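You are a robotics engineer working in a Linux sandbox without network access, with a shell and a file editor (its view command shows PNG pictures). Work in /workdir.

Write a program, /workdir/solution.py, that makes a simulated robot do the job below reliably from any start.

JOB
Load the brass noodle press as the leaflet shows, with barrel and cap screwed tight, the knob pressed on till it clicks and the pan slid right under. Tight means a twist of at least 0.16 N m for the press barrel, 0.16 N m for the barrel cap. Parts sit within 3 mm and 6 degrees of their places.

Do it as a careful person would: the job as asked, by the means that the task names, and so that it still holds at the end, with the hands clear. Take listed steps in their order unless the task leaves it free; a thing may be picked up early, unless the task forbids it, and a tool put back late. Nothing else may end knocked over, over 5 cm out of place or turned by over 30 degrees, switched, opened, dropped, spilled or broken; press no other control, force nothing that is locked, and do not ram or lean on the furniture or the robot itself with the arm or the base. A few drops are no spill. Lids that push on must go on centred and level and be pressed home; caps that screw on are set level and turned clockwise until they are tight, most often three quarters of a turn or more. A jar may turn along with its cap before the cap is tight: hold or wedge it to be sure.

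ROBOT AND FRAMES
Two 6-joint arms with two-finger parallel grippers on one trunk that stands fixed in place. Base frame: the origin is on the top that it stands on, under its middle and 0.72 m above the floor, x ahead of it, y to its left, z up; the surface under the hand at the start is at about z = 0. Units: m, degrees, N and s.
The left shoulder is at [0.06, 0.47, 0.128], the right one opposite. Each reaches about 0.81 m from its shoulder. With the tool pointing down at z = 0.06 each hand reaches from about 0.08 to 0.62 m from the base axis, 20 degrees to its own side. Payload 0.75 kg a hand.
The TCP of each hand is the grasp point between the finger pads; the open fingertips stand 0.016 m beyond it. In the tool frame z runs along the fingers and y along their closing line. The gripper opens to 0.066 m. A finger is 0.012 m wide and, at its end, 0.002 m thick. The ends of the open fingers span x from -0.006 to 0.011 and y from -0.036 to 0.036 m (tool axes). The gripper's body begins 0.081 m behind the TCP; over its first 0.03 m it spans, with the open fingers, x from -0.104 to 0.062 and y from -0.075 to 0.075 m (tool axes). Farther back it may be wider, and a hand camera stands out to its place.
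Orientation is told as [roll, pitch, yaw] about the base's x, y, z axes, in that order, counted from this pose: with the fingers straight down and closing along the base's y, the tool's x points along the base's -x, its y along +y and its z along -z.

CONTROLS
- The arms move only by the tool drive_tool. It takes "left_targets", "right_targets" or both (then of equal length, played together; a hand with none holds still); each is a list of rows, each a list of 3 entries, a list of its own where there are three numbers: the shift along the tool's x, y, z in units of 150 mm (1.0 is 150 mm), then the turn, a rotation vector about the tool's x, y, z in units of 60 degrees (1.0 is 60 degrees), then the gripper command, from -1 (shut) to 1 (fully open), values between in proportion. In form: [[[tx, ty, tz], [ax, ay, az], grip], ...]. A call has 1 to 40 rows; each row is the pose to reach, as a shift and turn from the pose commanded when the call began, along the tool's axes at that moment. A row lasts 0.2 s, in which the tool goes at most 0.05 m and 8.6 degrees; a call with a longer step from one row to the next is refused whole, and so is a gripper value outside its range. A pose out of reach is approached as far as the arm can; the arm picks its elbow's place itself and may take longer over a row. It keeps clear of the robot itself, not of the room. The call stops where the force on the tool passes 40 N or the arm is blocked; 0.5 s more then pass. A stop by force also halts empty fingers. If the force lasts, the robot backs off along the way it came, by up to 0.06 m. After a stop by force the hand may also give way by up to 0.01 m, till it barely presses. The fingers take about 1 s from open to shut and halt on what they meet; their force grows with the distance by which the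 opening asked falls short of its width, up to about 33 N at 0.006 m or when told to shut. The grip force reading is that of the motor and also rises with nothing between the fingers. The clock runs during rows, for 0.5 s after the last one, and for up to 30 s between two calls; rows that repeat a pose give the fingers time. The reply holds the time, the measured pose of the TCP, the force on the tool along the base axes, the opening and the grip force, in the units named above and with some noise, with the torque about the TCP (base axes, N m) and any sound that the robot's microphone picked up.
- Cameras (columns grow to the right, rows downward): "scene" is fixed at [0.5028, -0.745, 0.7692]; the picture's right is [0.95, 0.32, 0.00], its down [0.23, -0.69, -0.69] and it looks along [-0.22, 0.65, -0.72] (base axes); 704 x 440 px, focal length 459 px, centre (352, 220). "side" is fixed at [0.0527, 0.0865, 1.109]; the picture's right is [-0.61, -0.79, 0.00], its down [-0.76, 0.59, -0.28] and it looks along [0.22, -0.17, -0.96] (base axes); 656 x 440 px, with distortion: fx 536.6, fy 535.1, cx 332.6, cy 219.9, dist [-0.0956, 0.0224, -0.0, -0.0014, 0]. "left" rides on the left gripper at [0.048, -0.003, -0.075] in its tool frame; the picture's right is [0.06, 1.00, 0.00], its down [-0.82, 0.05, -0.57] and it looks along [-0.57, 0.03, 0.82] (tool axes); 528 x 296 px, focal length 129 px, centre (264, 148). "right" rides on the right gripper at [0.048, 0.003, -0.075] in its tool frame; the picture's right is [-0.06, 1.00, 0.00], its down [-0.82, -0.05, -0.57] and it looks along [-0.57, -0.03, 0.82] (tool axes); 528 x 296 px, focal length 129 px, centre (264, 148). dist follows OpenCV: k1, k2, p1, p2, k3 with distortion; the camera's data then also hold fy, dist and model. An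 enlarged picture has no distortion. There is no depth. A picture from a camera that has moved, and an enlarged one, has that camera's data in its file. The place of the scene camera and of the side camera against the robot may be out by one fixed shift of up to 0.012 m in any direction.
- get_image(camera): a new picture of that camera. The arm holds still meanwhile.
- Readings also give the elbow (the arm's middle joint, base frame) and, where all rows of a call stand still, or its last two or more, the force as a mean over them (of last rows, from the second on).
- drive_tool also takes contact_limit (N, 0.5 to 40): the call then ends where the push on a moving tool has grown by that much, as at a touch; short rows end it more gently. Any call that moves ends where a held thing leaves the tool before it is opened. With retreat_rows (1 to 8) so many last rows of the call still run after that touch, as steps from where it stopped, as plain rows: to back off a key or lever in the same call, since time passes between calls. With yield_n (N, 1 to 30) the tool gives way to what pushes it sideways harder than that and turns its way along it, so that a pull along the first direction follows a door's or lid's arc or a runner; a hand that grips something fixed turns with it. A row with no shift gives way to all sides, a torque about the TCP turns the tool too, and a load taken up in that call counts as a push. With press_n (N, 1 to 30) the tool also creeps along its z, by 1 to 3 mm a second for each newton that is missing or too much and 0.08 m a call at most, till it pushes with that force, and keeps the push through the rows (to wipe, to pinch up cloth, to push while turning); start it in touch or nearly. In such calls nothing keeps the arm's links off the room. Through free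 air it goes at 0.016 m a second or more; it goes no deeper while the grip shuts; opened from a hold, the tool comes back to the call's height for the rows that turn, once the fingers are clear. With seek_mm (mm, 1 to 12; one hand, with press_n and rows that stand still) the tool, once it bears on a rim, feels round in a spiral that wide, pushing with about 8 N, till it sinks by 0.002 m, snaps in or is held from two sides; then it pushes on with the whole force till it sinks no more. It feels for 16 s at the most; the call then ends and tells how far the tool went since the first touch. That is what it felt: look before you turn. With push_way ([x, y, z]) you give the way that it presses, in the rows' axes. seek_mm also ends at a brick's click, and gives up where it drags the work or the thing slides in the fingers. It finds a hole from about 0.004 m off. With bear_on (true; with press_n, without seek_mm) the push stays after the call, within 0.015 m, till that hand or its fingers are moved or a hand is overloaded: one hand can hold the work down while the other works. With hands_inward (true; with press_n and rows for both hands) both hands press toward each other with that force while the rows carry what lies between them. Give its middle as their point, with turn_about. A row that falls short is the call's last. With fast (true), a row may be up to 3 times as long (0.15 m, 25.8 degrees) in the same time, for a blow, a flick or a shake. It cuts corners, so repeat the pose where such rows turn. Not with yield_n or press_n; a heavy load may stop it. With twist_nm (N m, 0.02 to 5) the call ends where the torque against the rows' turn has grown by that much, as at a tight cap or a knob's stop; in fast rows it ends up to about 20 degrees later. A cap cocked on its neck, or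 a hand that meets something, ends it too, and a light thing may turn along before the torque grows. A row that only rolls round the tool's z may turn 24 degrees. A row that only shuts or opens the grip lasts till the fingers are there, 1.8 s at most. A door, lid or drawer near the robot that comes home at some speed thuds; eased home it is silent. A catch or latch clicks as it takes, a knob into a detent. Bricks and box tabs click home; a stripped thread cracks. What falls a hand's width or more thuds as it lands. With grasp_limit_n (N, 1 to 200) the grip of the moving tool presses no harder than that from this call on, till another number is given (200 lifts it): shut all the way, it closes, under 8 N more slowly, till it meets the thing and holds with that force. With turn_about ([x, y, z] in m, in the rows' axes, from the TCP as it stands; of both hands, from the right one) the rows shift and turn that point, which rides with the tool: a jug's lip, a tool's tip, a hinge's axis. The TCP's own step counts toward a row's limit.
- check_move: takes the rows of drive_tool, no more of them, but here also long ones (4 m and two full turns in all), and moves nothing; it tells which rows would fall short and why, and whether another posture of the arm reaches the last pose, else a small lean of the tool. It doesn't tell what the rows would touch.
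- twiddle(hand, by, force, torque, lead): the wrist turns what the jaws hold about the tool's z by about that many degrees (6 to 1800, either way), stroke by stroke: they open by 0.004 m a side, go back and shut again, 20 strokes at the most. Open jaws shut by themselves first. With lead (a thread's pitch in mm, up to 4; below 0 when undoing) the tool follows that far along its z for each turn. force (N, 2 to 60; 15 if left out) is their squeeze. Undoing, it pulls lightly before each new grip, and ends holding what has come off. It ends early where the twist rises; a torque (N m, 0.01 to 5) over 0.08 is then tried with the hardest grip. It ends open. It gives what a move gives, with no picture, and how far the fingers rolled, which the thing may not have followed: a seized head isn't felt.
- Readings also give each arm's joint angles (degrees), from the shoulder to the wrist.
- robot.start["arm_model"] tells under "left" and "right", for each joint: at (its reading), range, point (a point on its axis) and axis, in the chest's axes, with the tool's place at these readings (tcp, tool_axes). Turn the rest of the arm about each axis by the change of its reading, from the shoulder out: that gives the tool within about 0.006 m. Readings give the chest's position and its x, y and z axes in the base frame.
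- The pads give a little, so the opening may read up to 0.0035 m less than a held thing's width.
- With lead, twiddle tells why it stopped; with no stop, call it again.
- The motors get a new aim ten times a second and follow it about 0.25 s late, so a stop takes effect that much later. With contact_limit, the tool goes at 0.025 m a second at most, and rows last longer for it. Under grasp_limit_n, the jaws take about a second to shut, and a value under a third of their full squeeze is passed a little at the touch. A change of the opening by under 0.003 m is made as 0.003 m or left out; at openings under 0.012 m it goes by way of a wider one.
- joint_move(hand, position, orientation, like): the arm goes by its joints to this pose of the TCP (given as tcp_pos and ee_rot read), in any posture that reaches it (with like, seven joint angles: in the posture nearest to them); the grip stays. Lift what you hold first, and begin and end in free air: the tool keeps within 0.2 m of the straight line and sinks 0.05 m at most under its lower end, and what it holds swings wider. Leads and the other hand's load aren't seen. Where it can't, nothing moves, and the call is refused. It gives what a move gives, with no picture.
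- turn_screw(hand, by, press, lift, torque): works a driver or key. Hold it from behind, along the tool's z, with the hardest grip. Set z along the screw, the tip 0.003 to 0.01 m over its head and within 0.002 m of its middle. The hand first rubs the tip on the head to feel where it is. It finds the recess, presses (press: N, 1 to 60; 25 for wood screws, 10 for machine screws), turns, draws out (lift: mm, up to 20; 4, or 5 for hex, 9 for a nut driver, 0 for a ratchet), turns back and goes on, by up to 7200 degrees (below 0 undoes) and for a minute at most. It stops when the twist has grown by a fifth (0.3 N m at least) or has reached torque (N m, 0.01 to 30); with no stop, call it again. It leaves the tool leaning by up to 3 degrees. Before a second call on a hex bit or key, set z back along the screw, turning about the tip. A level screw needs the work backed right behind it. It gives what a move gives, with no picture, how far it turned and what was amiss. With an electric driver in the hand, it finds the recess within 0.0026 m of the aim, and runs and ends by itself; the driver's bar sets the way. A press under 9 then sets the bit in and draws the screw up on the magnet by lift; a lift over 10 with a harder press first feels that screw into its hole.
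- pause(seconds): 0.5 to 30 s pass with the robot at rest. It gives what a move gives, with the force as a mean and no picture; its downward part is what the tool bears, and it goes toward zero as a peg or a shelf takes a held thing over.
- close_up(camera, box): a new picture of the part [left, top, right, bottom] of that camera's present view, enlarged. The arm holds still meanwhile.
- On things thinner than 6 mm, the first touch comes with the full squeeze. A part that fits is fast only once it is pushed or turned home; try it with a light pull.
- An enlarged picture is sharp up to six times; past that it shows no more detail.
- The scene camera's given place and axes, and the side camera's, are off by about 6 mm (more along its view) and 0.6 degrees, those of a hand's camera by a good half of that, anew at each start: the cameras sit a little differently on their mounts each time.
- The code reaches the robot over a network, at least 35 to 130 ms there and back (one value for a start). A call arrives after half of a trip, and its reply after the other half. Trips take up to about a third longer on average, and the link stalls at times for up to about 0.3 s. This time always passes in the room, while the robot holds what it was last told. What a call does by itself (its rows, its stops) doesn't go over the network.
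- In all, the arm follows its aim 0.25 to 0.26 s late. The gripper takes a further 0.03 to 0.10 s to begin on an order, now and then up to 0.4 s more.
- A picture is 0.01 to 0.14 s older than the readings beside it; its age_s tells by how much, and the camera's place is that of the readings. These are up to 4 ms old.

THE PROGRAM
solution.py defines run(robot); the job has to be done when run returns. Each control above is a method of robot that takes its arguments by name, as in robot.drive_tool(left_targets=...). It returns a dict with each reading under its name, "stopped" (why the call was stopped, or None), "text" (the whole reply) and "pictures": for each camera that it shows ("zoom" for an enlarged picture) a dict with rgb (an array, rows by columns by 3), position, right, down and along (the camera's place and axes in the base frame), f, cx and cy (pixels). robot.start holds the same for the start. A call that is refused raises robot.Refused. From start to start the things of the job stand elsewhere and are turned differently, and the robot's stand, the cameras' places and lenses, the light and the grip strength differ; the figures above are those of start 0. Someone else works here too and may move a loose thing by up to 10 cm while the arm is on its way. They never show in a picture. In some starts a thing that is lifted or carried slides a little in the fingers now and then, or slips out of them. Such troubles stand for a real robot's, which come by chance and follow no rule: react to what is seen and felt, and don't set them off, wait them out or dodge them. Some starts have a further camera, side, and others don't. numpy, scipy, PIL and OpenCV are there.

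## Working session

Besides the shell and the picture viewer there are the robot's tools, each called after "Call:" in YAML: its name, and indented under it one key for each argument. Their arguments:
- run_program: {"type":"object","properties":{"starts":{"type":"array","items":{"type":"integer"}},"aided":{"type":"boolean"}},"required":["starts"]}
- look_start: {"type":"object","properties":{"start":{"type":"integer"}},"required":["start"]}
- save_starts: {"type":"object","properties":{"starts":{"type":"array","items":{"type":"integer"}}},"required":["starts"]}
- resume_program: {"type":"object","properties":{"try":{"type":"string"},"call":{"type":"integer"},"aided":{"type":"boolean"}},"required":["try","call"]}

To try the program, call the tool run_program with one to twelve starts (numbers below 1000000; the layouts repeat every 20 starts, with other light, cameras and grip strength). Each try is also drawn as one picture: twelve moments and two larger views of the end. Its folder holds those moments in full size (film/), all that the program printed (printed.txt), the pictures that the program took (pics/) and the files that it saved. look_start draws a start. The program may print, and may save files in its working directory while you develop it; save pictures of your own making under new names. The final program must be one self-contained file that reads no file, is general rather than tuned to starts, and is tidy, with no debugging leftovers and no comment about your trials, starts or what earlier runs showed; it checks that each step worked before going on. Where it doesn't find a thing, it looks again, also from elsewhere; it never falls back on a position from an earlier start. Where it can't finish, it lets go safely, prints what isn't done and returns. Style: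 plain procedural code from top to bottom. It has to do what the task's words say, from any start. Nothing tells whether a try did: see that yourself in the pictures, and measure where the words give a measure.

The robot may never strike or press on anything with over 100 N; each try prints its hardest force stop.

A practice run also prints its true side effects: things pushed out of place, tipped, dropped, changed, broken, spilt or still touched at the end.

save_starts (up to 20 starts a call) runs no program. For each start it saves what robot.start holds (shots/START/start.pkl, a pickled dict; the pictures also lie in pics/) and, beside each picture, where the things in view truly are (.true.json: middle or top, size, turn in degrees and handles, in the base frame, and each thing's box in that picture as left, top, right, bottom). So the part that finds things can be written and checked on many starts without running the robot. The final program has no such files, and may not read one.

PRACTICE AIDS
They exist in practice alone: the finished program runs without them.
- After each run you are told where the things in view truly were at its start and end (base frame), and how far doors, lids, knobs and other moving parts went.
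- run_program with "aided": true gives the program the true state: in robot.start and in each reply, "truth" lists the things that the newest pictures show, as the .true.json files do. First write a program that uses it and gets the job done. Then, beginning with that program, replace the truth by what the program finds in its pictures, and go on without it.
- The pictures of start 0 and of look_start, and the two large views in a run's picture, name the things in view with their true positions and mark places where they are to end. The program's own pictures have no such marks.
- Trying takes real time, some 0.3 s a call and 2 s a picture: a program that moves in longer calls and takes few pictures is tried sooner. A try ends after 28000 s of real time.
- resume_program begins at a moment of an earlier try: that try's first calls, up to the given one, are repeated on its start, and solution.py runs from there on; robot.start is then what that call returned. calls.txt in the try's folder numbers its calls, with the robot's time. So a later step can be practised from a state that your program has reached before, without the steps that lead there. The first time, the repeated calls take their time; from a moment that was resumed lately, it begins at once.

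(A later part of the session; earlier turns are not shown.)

```bash
cd /workdir && cat src/9_job.py
```

```text
# ---------------------------------------------------------------- fitting parts together

# Heights of a part's foot over the table: where it must be centred, where it comes to rest, where it ends.
HEIGHTS = {"die cup": (0.097, 0.09, 0.09), "dough": (0.107, 0.0932, 0.0932), "barrel": (0.099, 0.096, 0.09),
           "piston": (0.17, 0.138, 0.138), "cap": (0.17, 0.1668, 0.1608), "knob": (0.226, 0.2156, 0.2134)}
ROD_TIP, CAP_HOLE, CAP_TOP, PITCH = 0.088, 0.0115, 0.0164, 0.002


def press_so_far(world):
    """The stand and the parts fitted to it, as one body in the stand's frame."""
    things = world["things"]
    return join(SHAPES["stand"], *[moved(SHAPES[name], inv(things["stand"]) @ things[name]) for name in world["fitted"]])


def views_of_work(world, arm, points, cameras=None):
    """Views of points at the press, each camera set right by the press's outline. The hand's comes first."""
    stand, press = world["things"]["stand"], press_so_far(world)
    others = bodies(world, ["stand", *world["fitted"]])
    views = []
    for camera in [None, *(world["cameras"] if cameras is None else cameras)]:
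        view = look(world, arm, points) if camera is None else look_fixed(world, camera, points)
        found = fit([view], press, stand, [0.002] * 3 + [0.006] * 3, 0.003, others, shift(*np.mean(points, 0)))
        view["sure"] = found["score"] > 0.35 and found["count"] > 25
        view["error"] = stand @ inv(found["pose"]) if view["sure"] else np.eye(4)
        view["pose"] = view["error"] @ view["pose"]
        view["covers"] = [(body, view["error"] @ pose) for body, pose in view["covers"]]
        if camera is None or view["sure"]:
            views.append(view)
    return views


def hand_error(world, arm, name):
    """Where the hand truly is against where its joints tell, as seen on a part at the press."""
    return views_of_work(world, arm, corners(name, world["things"][name], 0.04), [])[0]["error"]


def aim(world, arm, pose):
    """Looks at the held part and the press together; returns the tool pose that would give the part a pose."""
    name, held = arm["held"]
    points = np.concatenate([corners(name, true_tool(arm) @ held, 0.01), corners(name, pose, 0.025)])
    own, *fixed = views_of_work(world, arm, points)
    error = own["error"]
    fit_load(world, arm, [own, *fixed] if own["sure"] else [own], error @ true_tool(arm))
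    if fixed and not own["sure"]:
        told = true_tool(arm) @ arm["held"][1]
        found = fit(fixed, load_shape(arm), told, [0.004, 0.004, 0.002] + [0.01] * 3, 0.005, bodies(world, [name]))
        error = found["pose"] @ inv(told) if found["score"] > 0.35 else error
    return inv(error) @ tool_for(arm, pose, error @ true_tool(arm))


def height_over(arm, goal):
    """How far the held part's foot is above where the goal would have it."""
    return ((true_tool(arm) - goal) @ arm["held"][1])[Z, 3]


def enter(world, arm, gate, depth, short):
    """Centres the held part over a gate and lowers it by depth beyond; it may stay short of that by so much."""
    name = arm["held"][0]
    for _ in range(4):
        goal = aim(world, arm, gate)
        go_straight(arm, raised(goal, 0.012), 0.008)
        creep(arm, raised(goal, 0.006), arm["held"][1][:3, 3], step=0.003)
        goal = aim(world, arm, gate)
        creep(arm, raised(goal, -depth), arm["held"][1][:3, 3], depth)
        goal = aim(world, arm, gate)
        if height_over(arm, goal) < short - depth:
            return
        go_straight(arm, raised(goal, 0.02), 0.008)
    raise Setback(f"the {name} does not go into its place")


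def on_axis(world, height):
    return raised(world["things"]["stand"], height)


def rod_tip(world):
    return shift(*apply(world["things"]["piston"], [0, 0, ROD_TIP]))


def nearest_arm(world):
    return min(world["arms"].values(), key=lambda arm: norm(arm["shoulder"] - world["things"]["stand"][:3, 3]))


def inspect(world, arm, name, guesses):
    """Measures where a part at the press is, and tells whether it shows. The first guess has the benefit of the doubt."""
    views = views_of_work(world, arm, corners(name, guesses[0], 0.025))
    spread = [0.003, 0.003, 0.0005, 0.003, 0.003, 0.03] if name == "pan" else [0.003, 0.003, 0.004, 0.06, 0.06, 0.03]
    fits = [fit(views, SHAPES[name], pose, spread, 0.004, bodies(world, [name])) for pose in guesses]
    found = max(fits, key=lambda entry: entry["score"] + 0.08 * (entry is fits[0]))
    if found["score"] > 0.35:
        world["things"][name] = right_way_round(views, name, found["pose"])
    return found["score"] > 0.35


def place_at_press(world, name):
    """A part's foot in the stand's frame."""
    return (inv(world["things"]["stand"]) @ world["things"][name])[:3, 3]


def is_seated(world, name, highest):
    """Tells whether a part stands on the press's axis, at most so high."""
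    place = place_at_press(world, name)
    return (norm(place[:2]) < 0.0035 and HEIGHTS[name][2] - 0.004 < place[Z] < highest
            and lean_of(world["things"][name]) < 6 * DEG)


def check_seat(world, arm, name, height, play):
    shows = inspect(world, arm, name, [on_axis(world, height), world["things"][name]])
    if not shows or not is_seated(world, name, height + play):
        raise Setback(f"the {name} does not seem to sit in its place")


def put_in(world, name):
    """Brings a part to the press, lowers it into its place and lets go."""
    gate, rest, _ = HEIGHTS[name]
    if is_seated(world, name, rest + 0.004):
        return
    top = {"barrel": HEIGHTS["piston"][1], "cap": HEIGHTS["knob"][0]}.get(name, gate)
    arm = fetch(world, name, [on_axis(world, rest), on_axis(world, top + 0.022)])
    if name == "barrel":
        enter(world, arm, on_axis(world, top - 0.008), 0.008, 0.005)
    if name == "cap":
        enter(world, arm, raised(rod_tip(world), -CAP_HOLE), 0.012, 0.006)
    if name in ("dough", "piston"):
        enter(world, arm, on_axis(world, gate), gate - rest - 0.002, 0.003)
    else:
        enter(world, arm, on_axis(world, gate), gate - rest + 0.002, 0.004)
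    let_go(world, arm)
    check_seat(world, arm, name, rest, 0.004)


def screw(world, name):
    """Turns a part that rests on its thread clockwise, stroke by stroke, until it is tight."""
    _, rest, end = HEIGHTS[name]
    axis, arm = world["things"]["stand"][:3, 3], nearest_arm(world)
    bearing = np.arctan2(*(axis - arm["shoulder"])[[Y, X]])
    top, grip = 2 * middle_of(name)[Z], {"barrel": 0.054, "cap": 0.007}[name]
    park(world, other_arm(world, arm))
    arm["asked"] = OPEN
    travel(world, arm, hand_pose(*axis[:2], rest + top + 0.03, bearing, 15 * DEG))
    back = inv(hand_error(world, arm, name))
    go_straight(arm, back @ hand_pose(*axis[:2], rest + grip + 0.01, bearing), 0.01)
    twist, firm, turned = 0.0, 0.0, 0.0
    for stroke in range(7):
        roll(arm, -160 * DEG - arm["command"][5])
        height = max(rest - 0.0017 * stroke, end) + grip
        goal = back @ hand_pose(*axis[:2], height, heading_of(true_tool(arm) @ DOWN))
        go_straight(arm, raised(goal, 0.007), 0.01)
        creep(arm, goal, np.zeros(3), step=0.003)
        set_grip(arm, 0)
        while arm["command"][5] < 150 * DEG and twist < 0.45 and firm < 40 * DEG:
            step = 15 * DEG if twist < 0.18 else 3 * DEG
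            twist, turned = roll(arm, step), turned + step
            firm = firm + step if twist > 0.27 else 0.0
        set_grip(arm, OPEN)
        if twist >= 0.45 or firm >= 40 * DEG:
            break
    roll(arm, -arm["command"][5])
    go_straight(arm, back @ hand_pose(*axis[:2], rest + top + 0.04, bearing, 15 * DEG), 0.01)
    if twist < 0.27:
        raise Setback(f"the {name} does not get tight")
    if turned < 0.85 * (rest - end) / PITCH * 2 * np.pi:
        check_seat(world, arm, name, end, 0.0025)
    world["things"][name] = on_axis(world, end)


def hold_rod(world, arm):
    """Grips the piston's rod with the fingers lying on the cap, so that a push on the rod spares the dough."""
    cap = world["things"]["cap"]
    choices = hand_pose(0, 0, CAP_TOP + 0.009, SPINS, np.array([[-75], [-67.5], [75]]) * DEG) @ shift(*-PAD)
    without_rod = dict(world, things={name: pose for name, pose in world["things"].items() if name != "piston"})
    tool = cap @ best_grip(without_rod, arm, "cap", [cap, raised(cap, 0.005)], choices)
    arm["asked"] = open_width("piston")
    travel(world, arm, raised(tool @ shift(0, 0, -0.07), 0.005))
    for distance in (0.03, 0):
        back = inv(hand_error(world, arm, "cap"))
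        close_in(arm, raised(back @ tool @ shift(0, 0, -distance), 0.003))
    go_straight(arm, raised(back @ tool, -0.009), 0.005, free=False)
    set_grip(arm, 0)
    if abs(arm["opening"] + 0.001 - GRIPS["piston"][1]) > 0.003:
        raise Setback("the fingers missed the rod")


def leave_rod(arm):
    relax(arm)
    set_grip(arm, open_width("piston"))
    go_straight(arm, raised(true_tool(arm), 0.005), 0.005, free=False)
    go_straight(arm, true_tool(arm) @ shift(0, 0, -0.06), 0.012)


def press_knob(world, name):
    """Sets the knob on the rod and presses it until it clicks, while the other hand holds the rod."""
    gate, rest, end = HEIGHTS[name]
    tip = rod_tip(world)
    arm = fetch(world, name, [raised(tip, end - gate), raised(tip, 0.022)])
    holder = other_arm(world, arm)
    enter(world, arm, tip, gate - rest - 0.002, 0.003)
    hold_rod(world, holder)
    joints, begin = true_joints(arm), true_tool(arm)
    for force in range(14, 64, 4):
        reply = push(arm, joints, np.array([0, 0, -force]))
        if any(sound in str(reply.get("heard")) for sound in ("snap", "click")):
            break
        if force == 62 or reply["stopped"] or (begin - true_tool(arm))[Z, 3] > 0.012:
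            raise Setback("the knob did not click")
    relax(arm)
    release(world, arm)
    world["things"][name] = raised(tip, end - gate)
    world["fitted"].add(name)
    go_straight(arm, raised(true_tool(arm), 0.035), 0.01)
    leave_rod(holder)
    park(world, holder)


# The pan's x in the stand's frame: where it may first be let go, where again, and at the back stop.
PAN_STOPS = [-0.0597, -0.0277, -0.0037]


def pan_track(world, first=-np.inf, last=PAN_STOPS[-1]):
    """Poses of the pan from in front of the stand up to the back stop, or a stretch of them.

    The track swerves where the robot's pole is in the way.
    """
    stand, rim = world["things"]["stand"], skin("pan", 0.004)
    rim = rim[rim[:, Z] > 0.036] * [1, 1, 0.5]
    track, side, yaw = [], 0, 0
    for x in np.arange(PAN_STOPS[-1], max(first - 0.006, -0.15), -0.008):
        sides, yaws = np.mgrid[side - 10:side + 11, yaw - 6:yaw + 7].reshape(2, -1)
        poses = stand @ shift(x, sides * MM, 0.014) @ turn(Z, yaws * DEG)
        legs = distance_to(apply(poses, rim), "stand", stand).min(1)
        pole = distance_to(apply(poses, rim), "pole foot", np.eye(4)).min(1)
        cost = np.maximum(1 - legs / 0.003, 0) ** 2 + np.maximum(1 - pole / 0.012, 0) ** 2
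        k = np.argmin(cost + 0.002 * abs(sides) + 0.004 * abs(yaws))
        track, side, yaw = [poses[k]] * int(x < last + 0.001) + track, sides[k], yaws[k]
        if distance_to(apply(raised(poses[k], 0.045), rim), "stand", stand).min() > 0.009:
            break
    return track


def guide(world, arm, track):
    """Leads the held pan through poses as far as it will go.

    Returns the true joint angles at the beginning and at each pose that it has reached.
    """
    error, trail = aim(world, arm, track[0]) @ arm["held"][1] @ inv(track[0]), [true_joints(arm)]
    for pose in track:
        for _ in range(5):
            make_up(arm, error @ pose @ inv(arm["held"][1]))
            off = (inv(error @ pose) @ true_tool(arm) @ arm["held"][1])[:3, 3]
            if (off[X] > -0.002 and abs(off[Y]) < 0.002) or norm(arm["force"]) > 18:
                break
        if off[X] < -0.004 or norm(arm["force"]) > 18:
            relax(arm)
            break
        trail.append(true_joints(arm))
    return trail


def enter_pan(world):
    """Carries the pan to the stand and brings its front half in between the legs. Returns the arm."""
    *track, last = pan_track(world, last=PAN_STOPS[0])
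    track = [raised(pose, 0.01) for pose in [*track, last]] + [raised(last, 0.002)]
    arm = fetch(world, "pan", [*track[::-1], raised(track[0], 0.025)])
    close_in(arm, raised(aim(world, arm, track[0]), 0.008))
    for side in (0, -0.004, 0.004):
        trial = [pose @ shift(0, side * ramp(k, len(track) - 2, 3), 0) for k, pose in enumerate(track)]
        close_in(arm, aim(world, arm, trial[0]))
        trail = guide(world, arm, trial)
        if len(trail) >= len(trial):
            return arm
        follow(arm, trail[::-1], 0.01, free=False)
    raise Setback("the pan jams between the legs")


def take_handle(world, track):
    """Grips the handle of the pan that lies in the stand, in a way that suits the track ahead. Returns the arm."""
    choices = np.array([shift(-along, 0, 0.004) @ grips("pan") for along in (0, 0.01, 0.02)])
    way = [*track[::-1], raised(track[0], 0.05)]
    arm = min(world["arms"].values(), key=lambda arm: effort(world, arm, "pan", way, choices).min())
    park(world, other_arm(world, arm))
    reach_round(world, arm, "pan", best_grip(world, arm, "pan", way, choices))
    grasp(world, arm, "pan")
    return arm


def pan_is_in(world, pose):
    """Tells whether a pan at this pose is in between the legs."""
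    x, y, z = (inv(world["things"]["stand"]) @ pose)[:3, 3]
    return PAN_STOPS[0] - 0.015 < x < 0.02 and abs(y) < 0.015 and 0.008 < z < 0.03


def on_plate(world, pose):
    """The pose of a pan that has come down on the stand's plate."""
    return raised(levelled(pose), 0.014 - pose[Z, 3])


def slide_pan(world, name):
    """Slides the pan under the press, right up to the back stop."""
    seat = world["things"]["stand"] @ shift(PAN_STOPS[-1], 0, 0.014)
    arm, x = None, place_at_press(world, name)[X]
    if not pan_is_in(world, world["things"][name]):
        arm, x = enter_pan(world), PAN_STOPS[0]
    for stop in [stop for stop in PAN_STOPS[1:-1] if stop > x + 0.005] + PAN_STOPS[-1:]:
        track, x = pan_track(world, min(x, stop), stop), stop
        if arm is not None and not np.isfinite(effort(world, arm, name, track, holds(arm)).min()):
            let_go(world, arm)
        if arm is None or arm["held"] is None:
            arm = take_handle(world, track)
        guide(world, arm, track)
    go_straight(arm, raised(aim(world, arm, seat), 0.008), 0.008, free=False)
    creep(arm, raised(aim(world, arm, seat), -0.002), arm["held"][1][:3, 3], 0.002)
    let_go(world, arm)
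    shows = inspect(world, arm, name, [on_plate(world, world["things"][name]), seat])
    x, y, _ = place_at_press(world, name)
    if not shows or np.hypot(min(x - PAN_STOPS[-1], 0), y) > 0.0022:
        raise Setback("the pan does not seem to be right under the press")


# ---------------------------------------------------------------- the job

def back_off(world, arm):
    """Brings a hand into free air. It lets go of a pan that is between the legs."""
    if arm["held"] and arm["held"][0] == "pan" and pan_is_in(world, true_tool(arm) @ arm["held"][1]):
        release(world, arm)
    if arm["held"]:
        lift(world, arm)
    else:
        set_grip(arm, max(arm["asked"], arm["opening"] + 0.025))
        go_straight(arm, raised(true_tool(arm), 0.01) @ shift(0, 0, -0.045), 0.01, free=False)
    reset_command(arm)


def clear_hands(world):
    """After a setback, frees the hands, puts down what they hold and parks them."""
    for arm in world["arms"].values():
        if has_lost(arm):
            name, pose = arm["held"]
            world["things"][name], arm["held"] = true_tool(arm) @ pose, None
    busy = [arm for arm in world["arms"].values() if arm["held"] or not is_parked(arm)]
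    for arm in busy:
        relax(arm)
    for arm in sorted(busy, key=lambda arm: arm["held"] is None):
        back_off(world, arm)
    for arm in sorted(busy, key=lambda arm: arm["held"] is not None):
        if arm["held"]:
            put_aside(world, arm)
        park(world, arm)


def find_again(world, name):
    """Finds out where a part is now: at the press if it was there last, else anywhere."""
    last, guesses = world["things"].get(name), []
    if last is not None and name == "pan" and pan_is_in(world, last):
        guesses = [on_plate(world, last)]
    if last is not None and name != "pan" and norm(place_at_press(world, name)[:2]) < 0.015:
        gate, rest, end = HEIGHTS[name]
        guesses = [on_axis(world, height) for height in (rest, end, gate)]
    arm = nearest_arm(world)
    for heading in (0, 45, -45) if guesses else ():
        travel(world, arm, viewpoint(world, arm, apply(guesses[0], middle_of(name)), 0.19, heading * DEG, 42 * DEG))
        if inspect(world, arm, name, guesses):
            return
    park(world, arm)
    survey(world, [name], fallen=True)
    if name not in world["things"]:
        raise Setback(f"the {name} is nowhere to be seen")


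STEPS = [("die cup", [put_in]), ("dough", [put_in]), ("barrel", [put_in, screw]), ("piston", [put_in]),
         ("cap", [put_in, screw]), ("knob", [press_knob]), ("pan", [slide_pan])]


def fit_part(world, name, actions):
    """Does one step of the leaflet, trying again after setbacks. From the second on, it shuns the grip that failed."""
    world["shunned"] = []
    for attempt in range(8):
        try:
            if attempt > 0:
                clear_hands(world)
            if name not in world["fitted"]:
                if attempt > 0 or name not in world["things"]:
                    find_again(world, name)
                for action in actions:
                    action(world, name)
            world["fitted"].add(name)
            return
        except (Setback, world["robot"].Refused) as trouble:
            print(f"Setback: {trouble}.")
            if attempt > 0:
                world["shunned"] += world["last_grip"]
    raise Setback(f"the {name} could not be fitted")


def run(robot):
    world = new_world(robot)
    try:
        get_bearings(world)
        survey(world, ["leaflet", "colander", "barrel", "cap", "die cup", "knob", "saucer", "dough", "pan", "piston"])
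        for name, actions in STEPS:
            fit_part(world, name, actions)
        for arm in world["arms"].values():
            park(world, arm)
        print("The press is loaded.")
        return
    except (Setback, robot.Refused) as trouble:
        print(f"Stopping: {trouble}. Not fitted:", ", ".join(name for name in PARTS if name not in world["fitted"]))
    for _ in range(3):
        try:
            return clear_hands(world)
        except (Setback, robot.Refused) as trouble:
            print(f"The hands are not clear: {trouble}.")
```

```bash
cd /workdir && cat build.sh dev/dbg.py dev/whole.py dev/hooks.py dev/lg.sh dev/sum.sh dev/drop.py dev/r.py dev/ed.py; ls runs | tail -30
```

```text
#!/bin/bash
# usage: build.sh            final program
#        build.sh dev/x.py   with development hooks
cd /workdir
if [ $# -eq 0 ]; then cat src/*.py > solution.py; else cat src/*.py dev/hooks.py "$@" > solution.py; fi
python3 -m py_compile solution.py && python3 -m pyflakes solution.py 2>/dev/null | head
_fit=fit
_tag=[None]
def fit(views,body,pose,spread,reach,others=(),pivot=None):
    f=_fit(views,body,pose,spread,reach,others,pivot)
    if _tag[0]:
        name=[n for n in SHAPES if SHAPES[n] is body]
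        name=name[0] if name else 'work'
        m=np.zeros(3) if name in SHAPES else apply(inv(pose),pivot[:3,3]) if pivot is not None else RING
        say(' fit',name,'%.2f n%d'%(f['score'],f['count']),'moved',(apply(f['pose'],m)-apply(pose,m))*1000,to_vector(f['pose']@inv(pose))[3:]/DEG,'sd',np.sqrt(np.diag(np.linalg.inv(f['known'])))*np.r_[[1000]*3,[1/DEG]*3])
        if _tag[0]>1:
            for v in views: snap(v,[(body,f['pose'])],name,others)
    return f
_steer=steer
def steer(arm,move,point):
    r=_steer(arm,move,point)
    if _tag[0] and _goal[0] is not None:
        g=_goal[0]; say('   steer',np.array(move)*1000,'->',(apply(true_tool(arm),point)-apply(g,point))*1000,'rot',to_vector(true_tool(arm)@inv(g))[3:]/DEG,'Fz %.0f'%r[arm['hand']+'_ft_force'][2])
    return r
_creep=creep; _goal=[None]
def creep(arm,goal,point,*a,**k):
    _goal[0]=goal if _verbose[0] else None; n=_state['calls']; m0=(apply(true_tool(arm),point)-apply(goal,point))*1000
    r=_creep(arm,goal,point,*a,**k)
    say('  creep',m0,'->',(apply(true_tool(arm),point)-apply(goal,point))*1000,'rot',to_vector(true_tool(arm)@inv(goal))[3:]/DEG,'in',_state['calls']-n,'elbow %.0f'%(true_joints(arm)[2]/DEG))
    return r
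_verbose=[0]
_plan=plan
def plan(world,name,poses):
    t=_time.process_time(); arm,kind,rest=_plan(world,name,poses)
    say('PLAN',name,arm['hand'],kind,TILTS[kind%len(TILTS)]/DEG,None if rest is None else (rest[:3,3],lean_of(rest)/DEG),'%.1fs'%(_time.process_time()-t))
    return arm,kind,rest
_drive=drive
def drive(arm,commands,**k):
    r=_drive(arm,commands,**k)
    if _verbose[0]>1 and arm['held']:
        P=inv(_world[0]['things']['stand'])@true_tool(arm)@arm['held'][1]
        say('   at',P[:3,3]*1000,to_vector(P)[3:]/DEG,r[arm['hand']+'_ft_force'])
    return r
_world=[None]

_gc=guess_command
def guess_command(arm):
    st=[s.name for s in _tb.extract_stack(limit=9)][:-1]
    if arm['command'] is not None and 'reset_command' not in st: say('  RESYNC',arm['hand'],(arm['command']-arm['read']-lead(arm,arm['read'],0))/DEG,arm['force'],'at',true_tool(arm)[:3,3]*1000,st)
    _gc(arm)

_rwr=right_way_round
def right_way_round(views,name,pose):
    r=_rwr(views,name,pose)
    if name in HOLES: say('ENDS',name,'lean %.0f'%(lean_of(pose)/DEG),['%.2f'%max(holes_seen(v,name,e) for v in views) for e in (pose,end_for_end(name,pose))],'FLIP' if r is not pose else '')
    return r
# ---- whole-run harness
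import builtins as _bi, collections as _col, traceback as _tb
_NAMES={"die cup":"die cup","dough":"pandan dough","barrel":"press barrel","piston":"piston","cap":"barrel cap","knob":"push knob","pan":"catch pan"}
_ring=_col.deque(maxlen=10)
_fit2=fit
def fit(views,body,pose,spread,reach,others=(),pivot=None):
    f=_fit2(views,body,pose,spread,reach,others,pivot)
    name=[n for n in SHAPES if SHAPES[n] is body]
    _ring.append((views[:3],body,f['pose'],others,'%d_%s_%02d'%(_state['calls'],name[0] if name else 'work',100*f['score'])))
    return f
def _dump():
    for views,body,pose,others,tag in list(_ring):
        if 'work' in tag and len(views)==1 and len(body['faces'])>600 and _ring[-1][4]!=tag and not tag.startswith(str(_state['calls']-2)): continue
        for v in views: snap(v,[(body,pose)],tag,others)
    _ring.clear()
def print(*a,**k):
    _bi.print(*a,**k)
    if 'file' not in k:
        say('PRINT',*a)
        if 'loaded' not in str(a): _dump()
def _truth(name):
    t=_state['truth'].get(_NAMES[name]); return t and (t['centre'],t.get('tilt'),t.get('yaw'))
_fit_part=fit_part
def fit_part(world,name,actions):
    if name in world['fitted']: return
    _world[0]=world; _tag[0]=_TAG
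    say('=====',name,'cpu %.0f'%_time.process_time())
    _fit_part(world,name,actions)
    say('DONE',name,'truth',_truth(name)); checkpoint(world,name)
_inspect=inspect
def inspect(world,arm,name,guesses):
    r=_inspect(world,arm,name,guesses); say('INSPECT',name,r,place_at_press(world,name)*1000,'%.1f'%(lean_of(world['things'][name])/DEG),'truth',_truth(name)); return r
_grasp=grasp
def grasp(world,arm,name):
    P=world['things'][name]; m=middle_of(name) if name!='pan' else [-0.024,0,0.02]
    try: _grasp(world,arm,name)
    finally: say('GRASP',name,arm['hand'],'opening %.1f'%(arm['opening']*1000),'est',(inv(world['things']['stand'])@P@shift(*m))[:3,3]*1000,'truth',_truth(name),'tilt %.0f'%(lean_of(true_tool(arm)@DOWN)/DEG))
_roll=roll; _tw=[]
def roll(arm,angle):
    t=_roll(arm,angle)
    if arm['asked']==0: _tw.append((angle,t))
    elif _tw: say('  stroke %.0f deg, twist max %.2f last'%(sum(a for a,_ in _tw)/DEG,max(t for _,t in _tw)),np.array([t for _,t in _tw[-5:]])); _tw.clear()
    return t
_push=push
def push(arm,joints,force):
    r=_push(arm,joints,force); say('  push',force,'read',r[arm['hand']+'_ft_force'],r.get('heard'),'z %.1f'%(true_tool(arm)[2,3]*1000)); return r
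_survey=survey; _gb=get_bearings; _nw=new_world
def survey(world,names,**k):
    if _RESUME and len(names)>5: return
    _tag[0]=0; _survey(world,names,**k); _tag[0]=_TAG
    say('SURVEY',{n:(np.round(apply(world['things'][n],middle_of(n))*1000).tolist(),round(lean_of(world['things'][n])/DEG)) if n in world['things'] else None for n in names},'stand',world['things']['stand'][:2,3]*1000)
    if len(names)>5: checkpoint(world,'survey')
def get_bearings(world):
    if not _RESUME: _gb(world); checkpoint(world,'bearings')
def new_world(robot):
    return restore(robot,_RESUME) if _RESUME else _nw(robot)
_RESUME=None; _TAG=1
_run=run
def run(robot):
    try: _run(_Robot(robot))
    except Exception:
        say(_tb.format_exc()); _dump(); raise
    say('END cpu %.0f'%_time.process_time())


# ================= development hooks (not part of the final program)
import traceback as _tb, os as _os, pickle as _pickle, sys as _sys, time as _time, copy as _copy
_sys.path.insert(0, '/workdir/dev')
from load import overlay as _overlay
np.set_printoptions(precision=2, suppress=True, linewidth=200)
_state = dict(calls=0, clock=0.0, n=0, truth={}, views=[])

class _Robot:
    def __init__(self, robot): self._r = robot; self.start = robot.start; self.Refused = robot.Refused; _note(robot.start)
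    def __getattr__(self, name):
        f = getattr(self._r, name)
        def g(**k):
            _state['calls'] += 1
            try: r = f(**k)
            except self.Refused as e:
                _state['calls'] -= 1; say('  REFUSED', name, str(k)[:300], [s.name for s in _tb.extract_stack(limit=9)]); raise
            _note(r)
            if r.get('stopped') or (name in ('drive_tool', 'joint_move') and _odd(r)):
                say('  <%s> %s' % (name, _short(r)))
            return r
        return g
def _odd(r):
    return [l for l in r['text'].split('\n') if l.strip() and not l.startswith(('left_', 'right_', 'chest', 'clock', 'truth', 'left joints allow', 'right joints allow', 'stops so far'))]
def _short(r):
    return ' | '.join(_odd(r))[:500] + (' STOPPED' if r.get('stopped') else '') + ' keys=%s' % [k for k in r if not k.startswith(('left', 'right', 'chest', 'clock', 'truth', 'text', 'pictures', 'stop'))]
def _note(r):
    _state['clock'] = r.get('clock', _state['clock'])
    for t in r.get('truth') or []: _state['truth'][t['name']] = t
def say(*a):
    with open('log.txt', 'a') as f: print('[%d %.0fs]' % (_state['calls'], _state['clock']), *a, file=f)
def snap(view, items, tag, others=()):
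    _state['n'] += 1
    im = _overlay(globals(), view, items, 2 if view['size'][0] < 600 else 1.5, others)
    cv2.imwrite('ov_%03d_%s.jpg' % (_state['n'], tag.replace(' ', '_')), im, [cv2.IMWRITE_JPEG_QUALITY, 88])
def slim(view):
    return dict(view, rgb=view['rgb'].astype(np.float16), maps={})
def checkpoint(world, tag):
    w = dict(world, robot=None, arms={h: dict(a, robot=None) for h, a in world['arms'].items()})
    start = {k: v for k, v in world['robot'].start.items()}
    _pickle.dump((w, _state['calls'], start), open('ck_%s.pkl' % tag.replace(' ', '_'), 'wb')); say('checkpoint', tag)
def restore(robot, path):
    w, _state['calls'], robot.start = _pickle.load(open(path, 'rb'))
    w['robot'] = robot; w['fitted'] = set(w['fitted']); w.setdefault('overviews', 1); w.setdefault('shunned', []); w.setdefault('last_grip', [])
    for a in w['arms'].values(): a['robot'] = robot; a.setdefault('force', np.zeros(3))
    return w
#!/bin/bash
# usage: lg.sh run from_call to_call [all]
f=$(ls -d /workdir/runs/$1*)/log.txt
awk -v a=$2 -v b=$3 '{n=substr($1,2)+0; if (n>=a && n<=b) print}' $f | if [ -z "$4" ]; then grep -v "fit work\|push \[0. 0. 0.\]\|checkpoint"; else cat; fi | sed -E 's/ sd \[.*//; s/ +/ /g; s/np.float64//g' | cut -c1-${W:-170}
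#!/bin/bash
# usage: sum.sh run_prefix
for d in /workdir/runs/$1*; do echo "== $(basename $d)"; grep -h "PRINT\|Traceback\|Error\|END\|stopped in\|DONE pan\|DONE knob" $d/log.txt | sed -E 's/ +/ /g' | cut -c1-${W:-200}; done
# practice only: lets each part fall once, part way through its first carry
_dropped=set(); _DROP=["die cup","dough","barrel","piston","cap","knob","pan"]; _share=[0.35]
_follow=follow
def follow(arm,path,stride=0.04,free=True,**k):
    st=[s.name for s in _tb.extract_stack(limit=4)]
    if arm['held'] and arm['held'][0] in _DROP and arm['held'][0] not in _dropped and 'carry' in st:
        name=arm['held'][0]; _dropped.add(name)
        a=true_joints(arm); pts=[]
        for b in path: pts+=steps_between(arm,a,b,0.02); a=b
        _follow(arm,pts[:max(1,int(len(pts)*_share[0]))],stride,free)
        say('DROP',name,'from',(true_tool(arm)@arm['held'][1])[:3,3]*1000)
        set_grip(arm,arm['opening']+0.008); set_grip(arm,0)
    return _follow(arm,path,stride,free,**k)
_take=take
def take(world,arm,name,kind):
    say('TAKE',name,'est',apply(world['things'][name],middle_of(name))*1000,'lean %.0f'%(lean_of(world['things'][name])/DEG),'truth',_truth(name))
    return _take(world,arm,name,kind)
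_RESUME='/workdir/runs/046_start61/ck_die_cup.pkl'
STEPS=STEPS[:2]
_nw2=new_world
def new_world(robot):
    w=_nw2(robot); w['fitted']=set(); _world[0]=w; _tag[0]=1
    try: check_seat(w,w['arms']['left'],'die cup',0.09,0.004)
    except Setback as e: print(e)
    return w
def sub(path,a,b,n=1):
    path='/workdir/src/'+path if not path.startswith('/') else path
    s=open(path).read(); assert s.count(a)>=1,(path,a)
    assert n==0 or s.count(a)==1,('not unique',path,a)
    open(path,'w').write(s.replace(a,b))
def redef(path,name,text):
    import re
    path='/workdir/src/'+path
    s=open(path).read()
    m=re.search(r'^def %s\(.*?(?=^\S|\Z)'%name,s,re.S|re.M)
    m=re.compile(r'^def %s\(.*?\n(?=\n\n\S|\Z)'%name,re.S|re.M).search(s); assert m,name
    new=text.strip('\n')+'\n' if text.strip() else ''
    s=s[:m.start()]+new+(s[m.end():] if new else s[m.end():].lstrip('\n'))
    open(path,'w').write(s)
036_start0
037_start41
037_start43
037_start49
037_start50
038_start41
039_start41
040_start41
041_start41
042_start41
043_start41
044_start41
045_start43
046_start61
046_start64
046_start65
046_start66
046_start67
046_start68
047_start61
048_start66
048_start71
049_start60
049_start71
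050_start60
050_start61
050_start63
050_start72
050_start73
050_start74
```

View /workdir/start0/pics/000_scene.png

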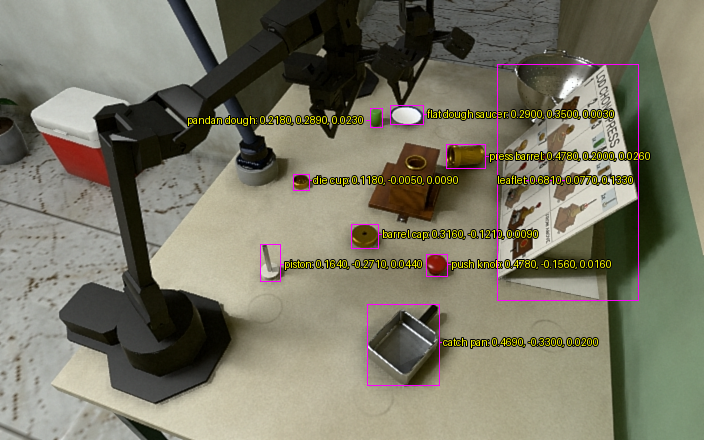

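```bash
cd /workdir && W=190 dev/lg.sh 050_start73 60 260 all | head -150
```

```text
[60 101s] creep [-0.5 -0.17 17.19] -> [ 0.35 -0.18 0.04] rot [ 0.15 0.02 -0.34] in 4 elbow 77
[61 101s] fit die cup 0.80 n100 moved [0.18 0.06 1.04] [-0.53 0.23 1.32]
[64 103s] creep [ 0.1 -0.39 12.19] -> [ 0.43 -0.4 -0.35] rot [ 0.68 -0.22 -1.67] in 3 elbow 78
[65 103s] fit die cup 0.81 n102 moved [-0.25 -0.02 0.34] [-0.25 0.17 1.22]
[69 106s] creep [ 0.64 -0.45 7.3 ] -> [ 0.76 -0.25 -0.62] rot [ 0.93 -0.38 -2.9 ] in 4 elbow 78
[70 108s] GRASP die cup right opening 36.8 est [-153.37 71.89 8.39] truth ([0.225, 0.021, 0.009], 0, -134.0) tilt 7
[72 110s] fit work 0.76 n93 moved [0.67 0.74 2.23] [ 0.17 -0.14 0.02]
[72 110s] ENDS die cup lean 2 ['0.39', '0.07'] 
[74 113s] fit work 0.87 n186 moved [0.54 0.47 0.07] [-0.17 0.29 -0.02]
[75 113s] fit work 0.77 n238 moved [-0.2 -0.88 0.71] [-0.02 0.09 0.11]
[76 113s] fit work 0.72 n145 moved [-0.18 -0.08 0.28] [ 0.04 -0.01 -0.01]
[76 113s] fit work 0.68 n132 moved [-0.89 -0.6 1.18] [ 0.25 -0.45 0.02]
[80 117s] creep [-1.25 1.32 9.38] -> [-0.79 -0.12 -0.45] rot [-0.29 -0.35 0.15] in 3 elbow 64
[81 117s] fit work 0.88 n177 moved [ 0.67 0.34 -0.07] [-0.19 0.26 -0.01]
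[82 117s] fit work 0.73 n219 moved [-0.25 -0.98 0.77] [-0.01 0.07 0.11]
[83 117s] fit work 0.87 n93 moved [-0.16 -0.07 0.22] [ 0.03 0.01 -0.03]
[83 117s] fit work 0.70 n146 moved [ 0.34 0.03 -0.49] [-0.28 -0.08 0.04]
[90 124s] creep [-0.62 -0.04 14.2 ] -> [0.34 0.65 4.29] rot [-0.57 -0.76 0.05] in 7 elbow 66
[91 124s] fit work 0.86 n143 moved [0.42 0.28 0.23] [-0.19 0.27 -0.03]
[92 124s] fit work 0.77 n177 moved [-0.29 -1.14 0.88] [-0.02 0.08 0.1 ]
[93 124s] fit work 0.86 n92 moved [-0.12 -0.07 0.13] [ 0.02 0.03 -0.03]
[93 124s] fit work 0.77 n77 moved [-0.44 -0.32 0.41] [ 0.16 -0.21 0.03]
[95 126s] fit work 0.91 n185 moved [0.44 0.49 0.46] [-0.21 0.32 -0.06]
[96 126s] fit work 0.76 n234 moved [-0.21 -0.9 0.71] [-0.02 0.09 0.11]
[97 126s] fit work 0.75 n114 moved [-0.19 -0.09 0.17] [ 0.04 -0.06 -0.01]
[97 126s] fit work 0.71 n124 moved [-0.18 -0.13 0.66] [-0.18 0.18 -0.06]
[102 132s] creep [-1.1 -0.37 2.36] -> [0.45 0.14 0.16] rot [ 0.24 -0.1 -0.02] in 4 elbow 64
[103 132s] fit work 0.90 n181 moved [ 0.44 0.26 -0.74] [-0.23 0.31 -0.05]
[104 132s] fit work 0.74 n219 moved [-0.23 -0.98 0.77] [-0.01 0.08 0.11]
[105 132s] fit work 0.83 n99 moved [-0.15 -0.07 0.19] [ 0.03 0.02 -0.02]
[105 132s] fit work 0.64 n142 moved [ 0.53 1.09 -2.81] [ 0.11 -0.04 -0.04]
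[121 146s] creep [ 0.94 1.46 13.55] -> [0.78 0.57 3.27] rot [ 0.83 -0.35 -0.01] in 16 elbow 67
[122 146s] fit work 0.88 n143 moved [0.29 0.3 0.17] [-0.21 0.25 -0.01]
[123 146s] fit work 0.74 n167 moved [-0.3 -1.07 0.85] [-0.02 0.07 0.1 ]
[124 146s] fit work 0.87 n96 moved [-0.11 -0.08 0.1 ] [ 0.02 0.02 -0.04]
[124 146s] fit work 0.82 n81 moved [-0.45 -0.65 2.07] [ 0.2 -0.14 -0.12]
[126 148s] fit work 0.90 n182 moved [0.34 0.51 0.43] [-0.23 0.26 -0.05]
[127 148s] fit work 0.74 n232 moved [-0.2 -0.9 0.71] [-0.02 0.1 0.11]
[128 148s] fit work 0.75 n116 moved [-0.22 -0.09 0.24] [ 0.04 -0.06 -0.02]
[128 148s] fit work 0.67 n124 moved [-0.22 0.31 0.61] [-0.17 0.21 -0.08]
[132 152s] creep [-0.48 0.08 6.06] -> [-0.41 0.25 -0.54] rot [ 0.11 -0.05 -0.03] in 3 elbow 64
[133 152s] fit work 0.89 n177 moved [0.38 0.18 0.01] [-0.19 0.28 -0.02]
[134 152s] fit work 0.74 n218 moved [-0.24 -0.98 0.77] [-0.01 0.08 0.11]
[135 152s] fit work 0.86 n96 moved [-0.17 -0.08 0.24] [ 0.04 -0. -0.02]
[135 152s] fit work 0.70 n146 moved [ 0.38 -0.52 -1.11] [-0.24 -0.09 0.08]
[142 159s] creep [-0.08 -0.02 13.78] -> [0.31 0.46 4.08] rot [ 0.04 -0.56 0.15] in 7 elbow 66
[143 159s] fit work 0.87 n143 moved [0.12 0.47 0.16] [-0.19 0.26 -0.01]
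[144 159s] fit work 0.76 n173 moved [-0.33 -1.19 0.92] [-0.02 0.07 0.1 ]
[145 159s] fit work 0.87 n94 moved [-0.15 -0.08 0.21] [ 0.04 0.03 -0.03]
[145 159s] fit work 0.83 n79 moved [0.03 0.22 0.2 ] [ 0.47 -0.3 -0.05]
[147 161s] fit work 0.91 n183 moved [0.65 0.44 0.23] [-0.18 0.38 -0.06]
[148 161s] fit work 0.74 n234 moved [-0.19 -0.86 0.67] [-0.02 0.09 0.11]
[149 161s] fit work 0.75 n114 moved [-0.16 -0.08 0.11] [ 0.03 -0.05 -0.01]
[149 161s] fit work 0.69 n122 moved [ 0.35 -0.41 0.41] [-0.33 0.27 0.05]
[153 165s] creep [-0.11 0.04 8.07] -> [-0.04 -0.59 0.07] rot [ 0.09 -0.13 -0.03] in 3 elbow 64
[154 165s] fit work 0.89 n177 moved [0.69 0.4 0.26] [-0.18 0.27 -0.02]
[155 165s] fit work 0.73 n220 moved [-0.24 -0.94 0.75] [-0.01 0.07 0.12]
[156 165s] fit work 0.86 n96 moved [-0.12 -0.07 0.14] [ 0.03 0.01 -0.02]
[156 165s] fit work 0.72 n147 moved [-0.15 0.34 -0.01] [-0.29 0.11 0.09]
[165 173s] creep [-0.31 -0.29 15.04] -> [0.34 0.39 4.65] rot [ 0.52 -0.46 -0.13] in 9 elbow 67
[166 173s] fit work 0.88 n146 moved [0.53 0.33 0.2 ] [-0.18 0.26 -0.01]
[167 173s] fit work 0.75 n167 moved [-0.31 -1.17 0.91] [-0.02 0.08 0.1 ]
[168 173s] fit work 0.86 n95 moved [-0.11 -0.07 0.1 ] [ 0.02 0.01 -0.03]
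[168 173s] fit work 0.82 n75 moved [-0.36 -0.4 0.24] [-0.17 -0. 0.02]
[169 176s] PRINT Setback: the die cup does not go into its place.
[170 177s] push [0. 0. 0.] read [-1.6, -1.4, -1.6] None z 137.7
[174 182s] fit work 0.71 n92 moved [ 0.71 1.13 -1.25] [-0.02 0.08 -0.02]
[174 182s] ENDS die cup lean 0 ['0.41', '0.07'] 
[181 189s] creep [ 1.08 -1.15 17.41] -> [0.84 1.42 4.99] rot [0.81 0.4 0.03] in 6 elbow 93
[204 218s] SURVEY {'die cup': ([160.0, 1.0, 8.0], 0)} stand [387.73 -52.25]
[204 218s] PLAN die cup right 20 7.499999999999999 None 1.2s
[206 231s] fit die cup 0.66 n98 moved [ 0.73 1.03 -0.68] [-0.23 0.05 0.97]
[206 231s] fit die cup 0.68 n99 moved [ 0.39 -0.19 -0.65] [-0.23 0.01 -0.49]
[206 231s] ENDS die cup lean 0 ['0.25', '0.05'] 
[208 232s] fit die cup 0.79 n99 moved [-0.06 -0.63 -0.05] [-0.16 -0.03 -1.74]
[212 235s] creep [ 0.44 -1.69 14.35] -> [ 0.1 1.07 -0. ] rot [0.32 0.16 1.73] in 4 elbow 89
[213 235s] fit die cup 0.78 n100 moved [-0.03 -0.07 0.86] [-0.65 0.2 -0.88]
[217 239s] creep [ 0.07 0.96 12.25] -> [-0.11 0.17 -0.09] rot [1.01 0.05 2.7 ] in 4 elbow 90
[218 239s] fit die cup 0.76 n101 moved [0.02 0.32 0.32] [-0.17 0.1 -0.94]
[222 242s] creep [-0.17 -0.2 7.59] -> [-0.15 -0.43 -0.44] rot [ 1.05 -0.12 3.62] in 4 elbow 90
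[223 244s] GRASP die cup right opening 36.8 est [-227.65 53.2 8.44] truth ([0.151, 0.002, 0.009], 0, -139.0) tilt 7
[225 246s] fit work 0.73 n91 moved [ 0.42 -0.17 0.37] [ 0.1 -0.17 0.05]
[225 246s] ENDS die cup lean 1 ['0.35', '0.08'] 
[227 249s] fit work 0.86 n176 moved [0.72 0.71 0.62] [-0.2 0.2 -0.03]
[228 249s] fit work 0.78 n239 moved [-0.2 -0.9 0.72] [-0.02 0.09 0.11]
[229 249s] fit work 0.77 n138 moved [-0.18 -0.11 0.33] [ 0.06 -0. -0.01]
[229 249s] fit work 0.67 n135 moved [-0.79 -0.49 2.01] [ 0.22 -0.2 -0.07]
[233 253s] creep [-0.8 0.5 7.55] -> [-0.22 0.41 -0.66] rot [-0.07 -0.35 0.13] in 3 elbow 64
[234 253s] fit work 0.84 n179 moved [0.25 0.35 0.32] [-0.22 0.14 -0.1 ]
[235 253s] fit work 0.75 n218 moved [-0.24 -1. 0.8 ] [-0.01 0.09 0.11]
[236 253s] fit work 0.86 n92 moved [-0.17 -0.08 0.3 ] [ 0.04 0.01 -0.03]
[236 253s] fit work 0.68 n145 moved [-0.17 0.04 -1. ] [-0.23 -0.04 0.07]
[244 261s] creep [ 0.04 0.72 13.63] -> [ 0.75 -0. 2.12] rot [-0.35 -0.54 -0.04] in 8 elbow 66
[245 261s] fit work 0.83 n143 moved [0.38 0.51 0.42] [-0.18 0.15 -0.09]
[246 261s] fit work 0.76 n176 moved [-0.27 -1.02 0.81] [-0.02 0.07 0.11]
[247 261s] fit work 0.86 n90 moved [-0.12 -0.06 0.11] [ 0.01 0.01 -0.04]
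[247 261s] fit work 0.83 n73 moved [0.09 0.25 0.05] [-0.03 0.28 0.02]
[250 265s] fit work 0.94 n178 moved [0.29 0.29 0.52] [-0.15 0.32 -0.08]
[251 265s] fit work 0.80 n214 moved [-0.29 -1.1 0.84] [-0.01 0.08 0.11]
[252 265s] fit work 0.74 n143 moved [-0.16 -0.03 0.08] [ 0.06 -0.08 -0. ]
[252 265s] fit die cup 0.86 n88 moved [ 0.58 -0.31 0.05] [-0.18 -0.07 0.12]
[252 265s] fit die cup 0.87 n88 moved [-0.42 -0.86 -0.42] [0.28 0.02 0.19]
[252 265s] ENDS die cup lean 0 ['0.25', '0.07'] 
[252 265s] INSPECT die cup True [ 0.58 -0.31 90.05] 0.2 truth ([0.381, -0.05, 0.099], 0, -165.0)
[252 265s] DONE die cup truth ([0.381, -0.05, 0.099], 0, -165.0)
[252 265s] checkpoint die cup
[252 265s] ===== dough cpu 64
[252 265s] PLAN dough right 21 14.999999999999998 None 1.2s
[254 272s] fit dough 0.89 n114 moved [ 0.61 1.39 -0.46] [-0.14 0.15 -1.24]
[254 272s] fit dough 0.89 n114 moved [ 0.2 0.03 -0.45] [-0.14 0.16 -1.08]
[256 273s] fit dough 0.94 n204 moved [ 1.05 0.78 -1.26] [-0.3 0.17 0.73]
[260 276s] creep [ 0.01 -3.04 15.48] -> [ 0.41 -0.43 -1.33] rot [ 0.74 -0.07 -1.06] in 4 elbow 60
```

```bash
cd /workdir && ls runs/050_start73 | head -80; cat runs/050_start73/calls.txt | sed -n 95,135p | cut -c1-250
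```

```text
calls.txt
ck_barrel.pkl
ck_bearings.pkl
ck_cap.pkl
ck_die_cup.pkl
ck_dough.pkl
ck_knob.pkl
ck_pan.pkl
ck_piston.pkl
ck_survey.pkl
film
film.png
log.txt
ov_001_149_work_69.jpg
ov_002_149_work_69.jpg
ov_003_149_work_69.jpg
ov_004_156_work_72.jpg
ov_005_156_work_72.jpg
ov_006_156_work_72.jpg
ov_007_167_work_75.jpg
ov_008_168_work_82.jpg
ov_009_168_work_82.jpg
ov_010_168_work_82.jpg
ov_011_314_barrel_88.jpg
ov_012_322_barrel_83.jpg
ov_013_329_work_77.jpg
ov_014_331_work_82.jpg
ov_015_340_barrel_82.jpg
ov_016_340_barrel_82.jpg
ov_017_342_barrel_41.jpg
ov_018_348_barrel_42.jpg
ov_019_356_barrel_41.jpg
ov_020_363_work_72.jpg
ov_021_628_piston_90.jpg
ov_022_628_piston_90.jpg
ov_023_628_piston_90.jpg
ov_024_628_piston_90.jpg
ov_025_628_piston_90.jpg
ov_026_628_piston_90.jpg
ov_027_630_cap_93.jpg
ov_028_630_cap_93.jpg
ov_029_632_cap_87.jpg
ov_030_636_cap_89.jpg
ov_031_641_cap_81.jpg
pics
printed.txt
solution.py
95 126.4 s close_up
96 126.6 s close_up
97 126.9 s close_up
98 128.5 s drive_tool
99 129.4 s drive_tool
100 130.2 s drive_tool
101 131.0 s drive_tool
102 131.8 s drive_tool
103 131.9 s close_up
104 132.1 s close_up
105 132.4 s close_up
106 133.6 s drive_tool
107 134.3 s drive_tool
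108 135.1 s drive_tool
109 135.9 s drive_tool
110 136.9 s drive_tool
111 137.7 s drive_tool
112 138.4 s drive_tool
113 139.2 s drive_tool
114 140.1 s drive_tool
115 140.9 s drive_tool
116 141.6 s drive_tool
117 142.4 s drive_tool
118 143.2 s drive_tool
119 143.9 s drive_tool
120 144.7 s drive_tool
121 145.5 s drive_tool
122 145.6 s close_up
123 145.8 s close_up
124 146.0 s close_up
125 148.0 s drive_tool
126 148.1 s close_up
127 148.3 s close_up
128 148.6 s close_up
129 149.8 s drive_tool
130 150.5 s drive_tool
131 151.3 s drive_tool
132 152.1 s drive_tool
133 152.2 s close_up
134 152.4 s close_up
135 152.7 s close_up
```

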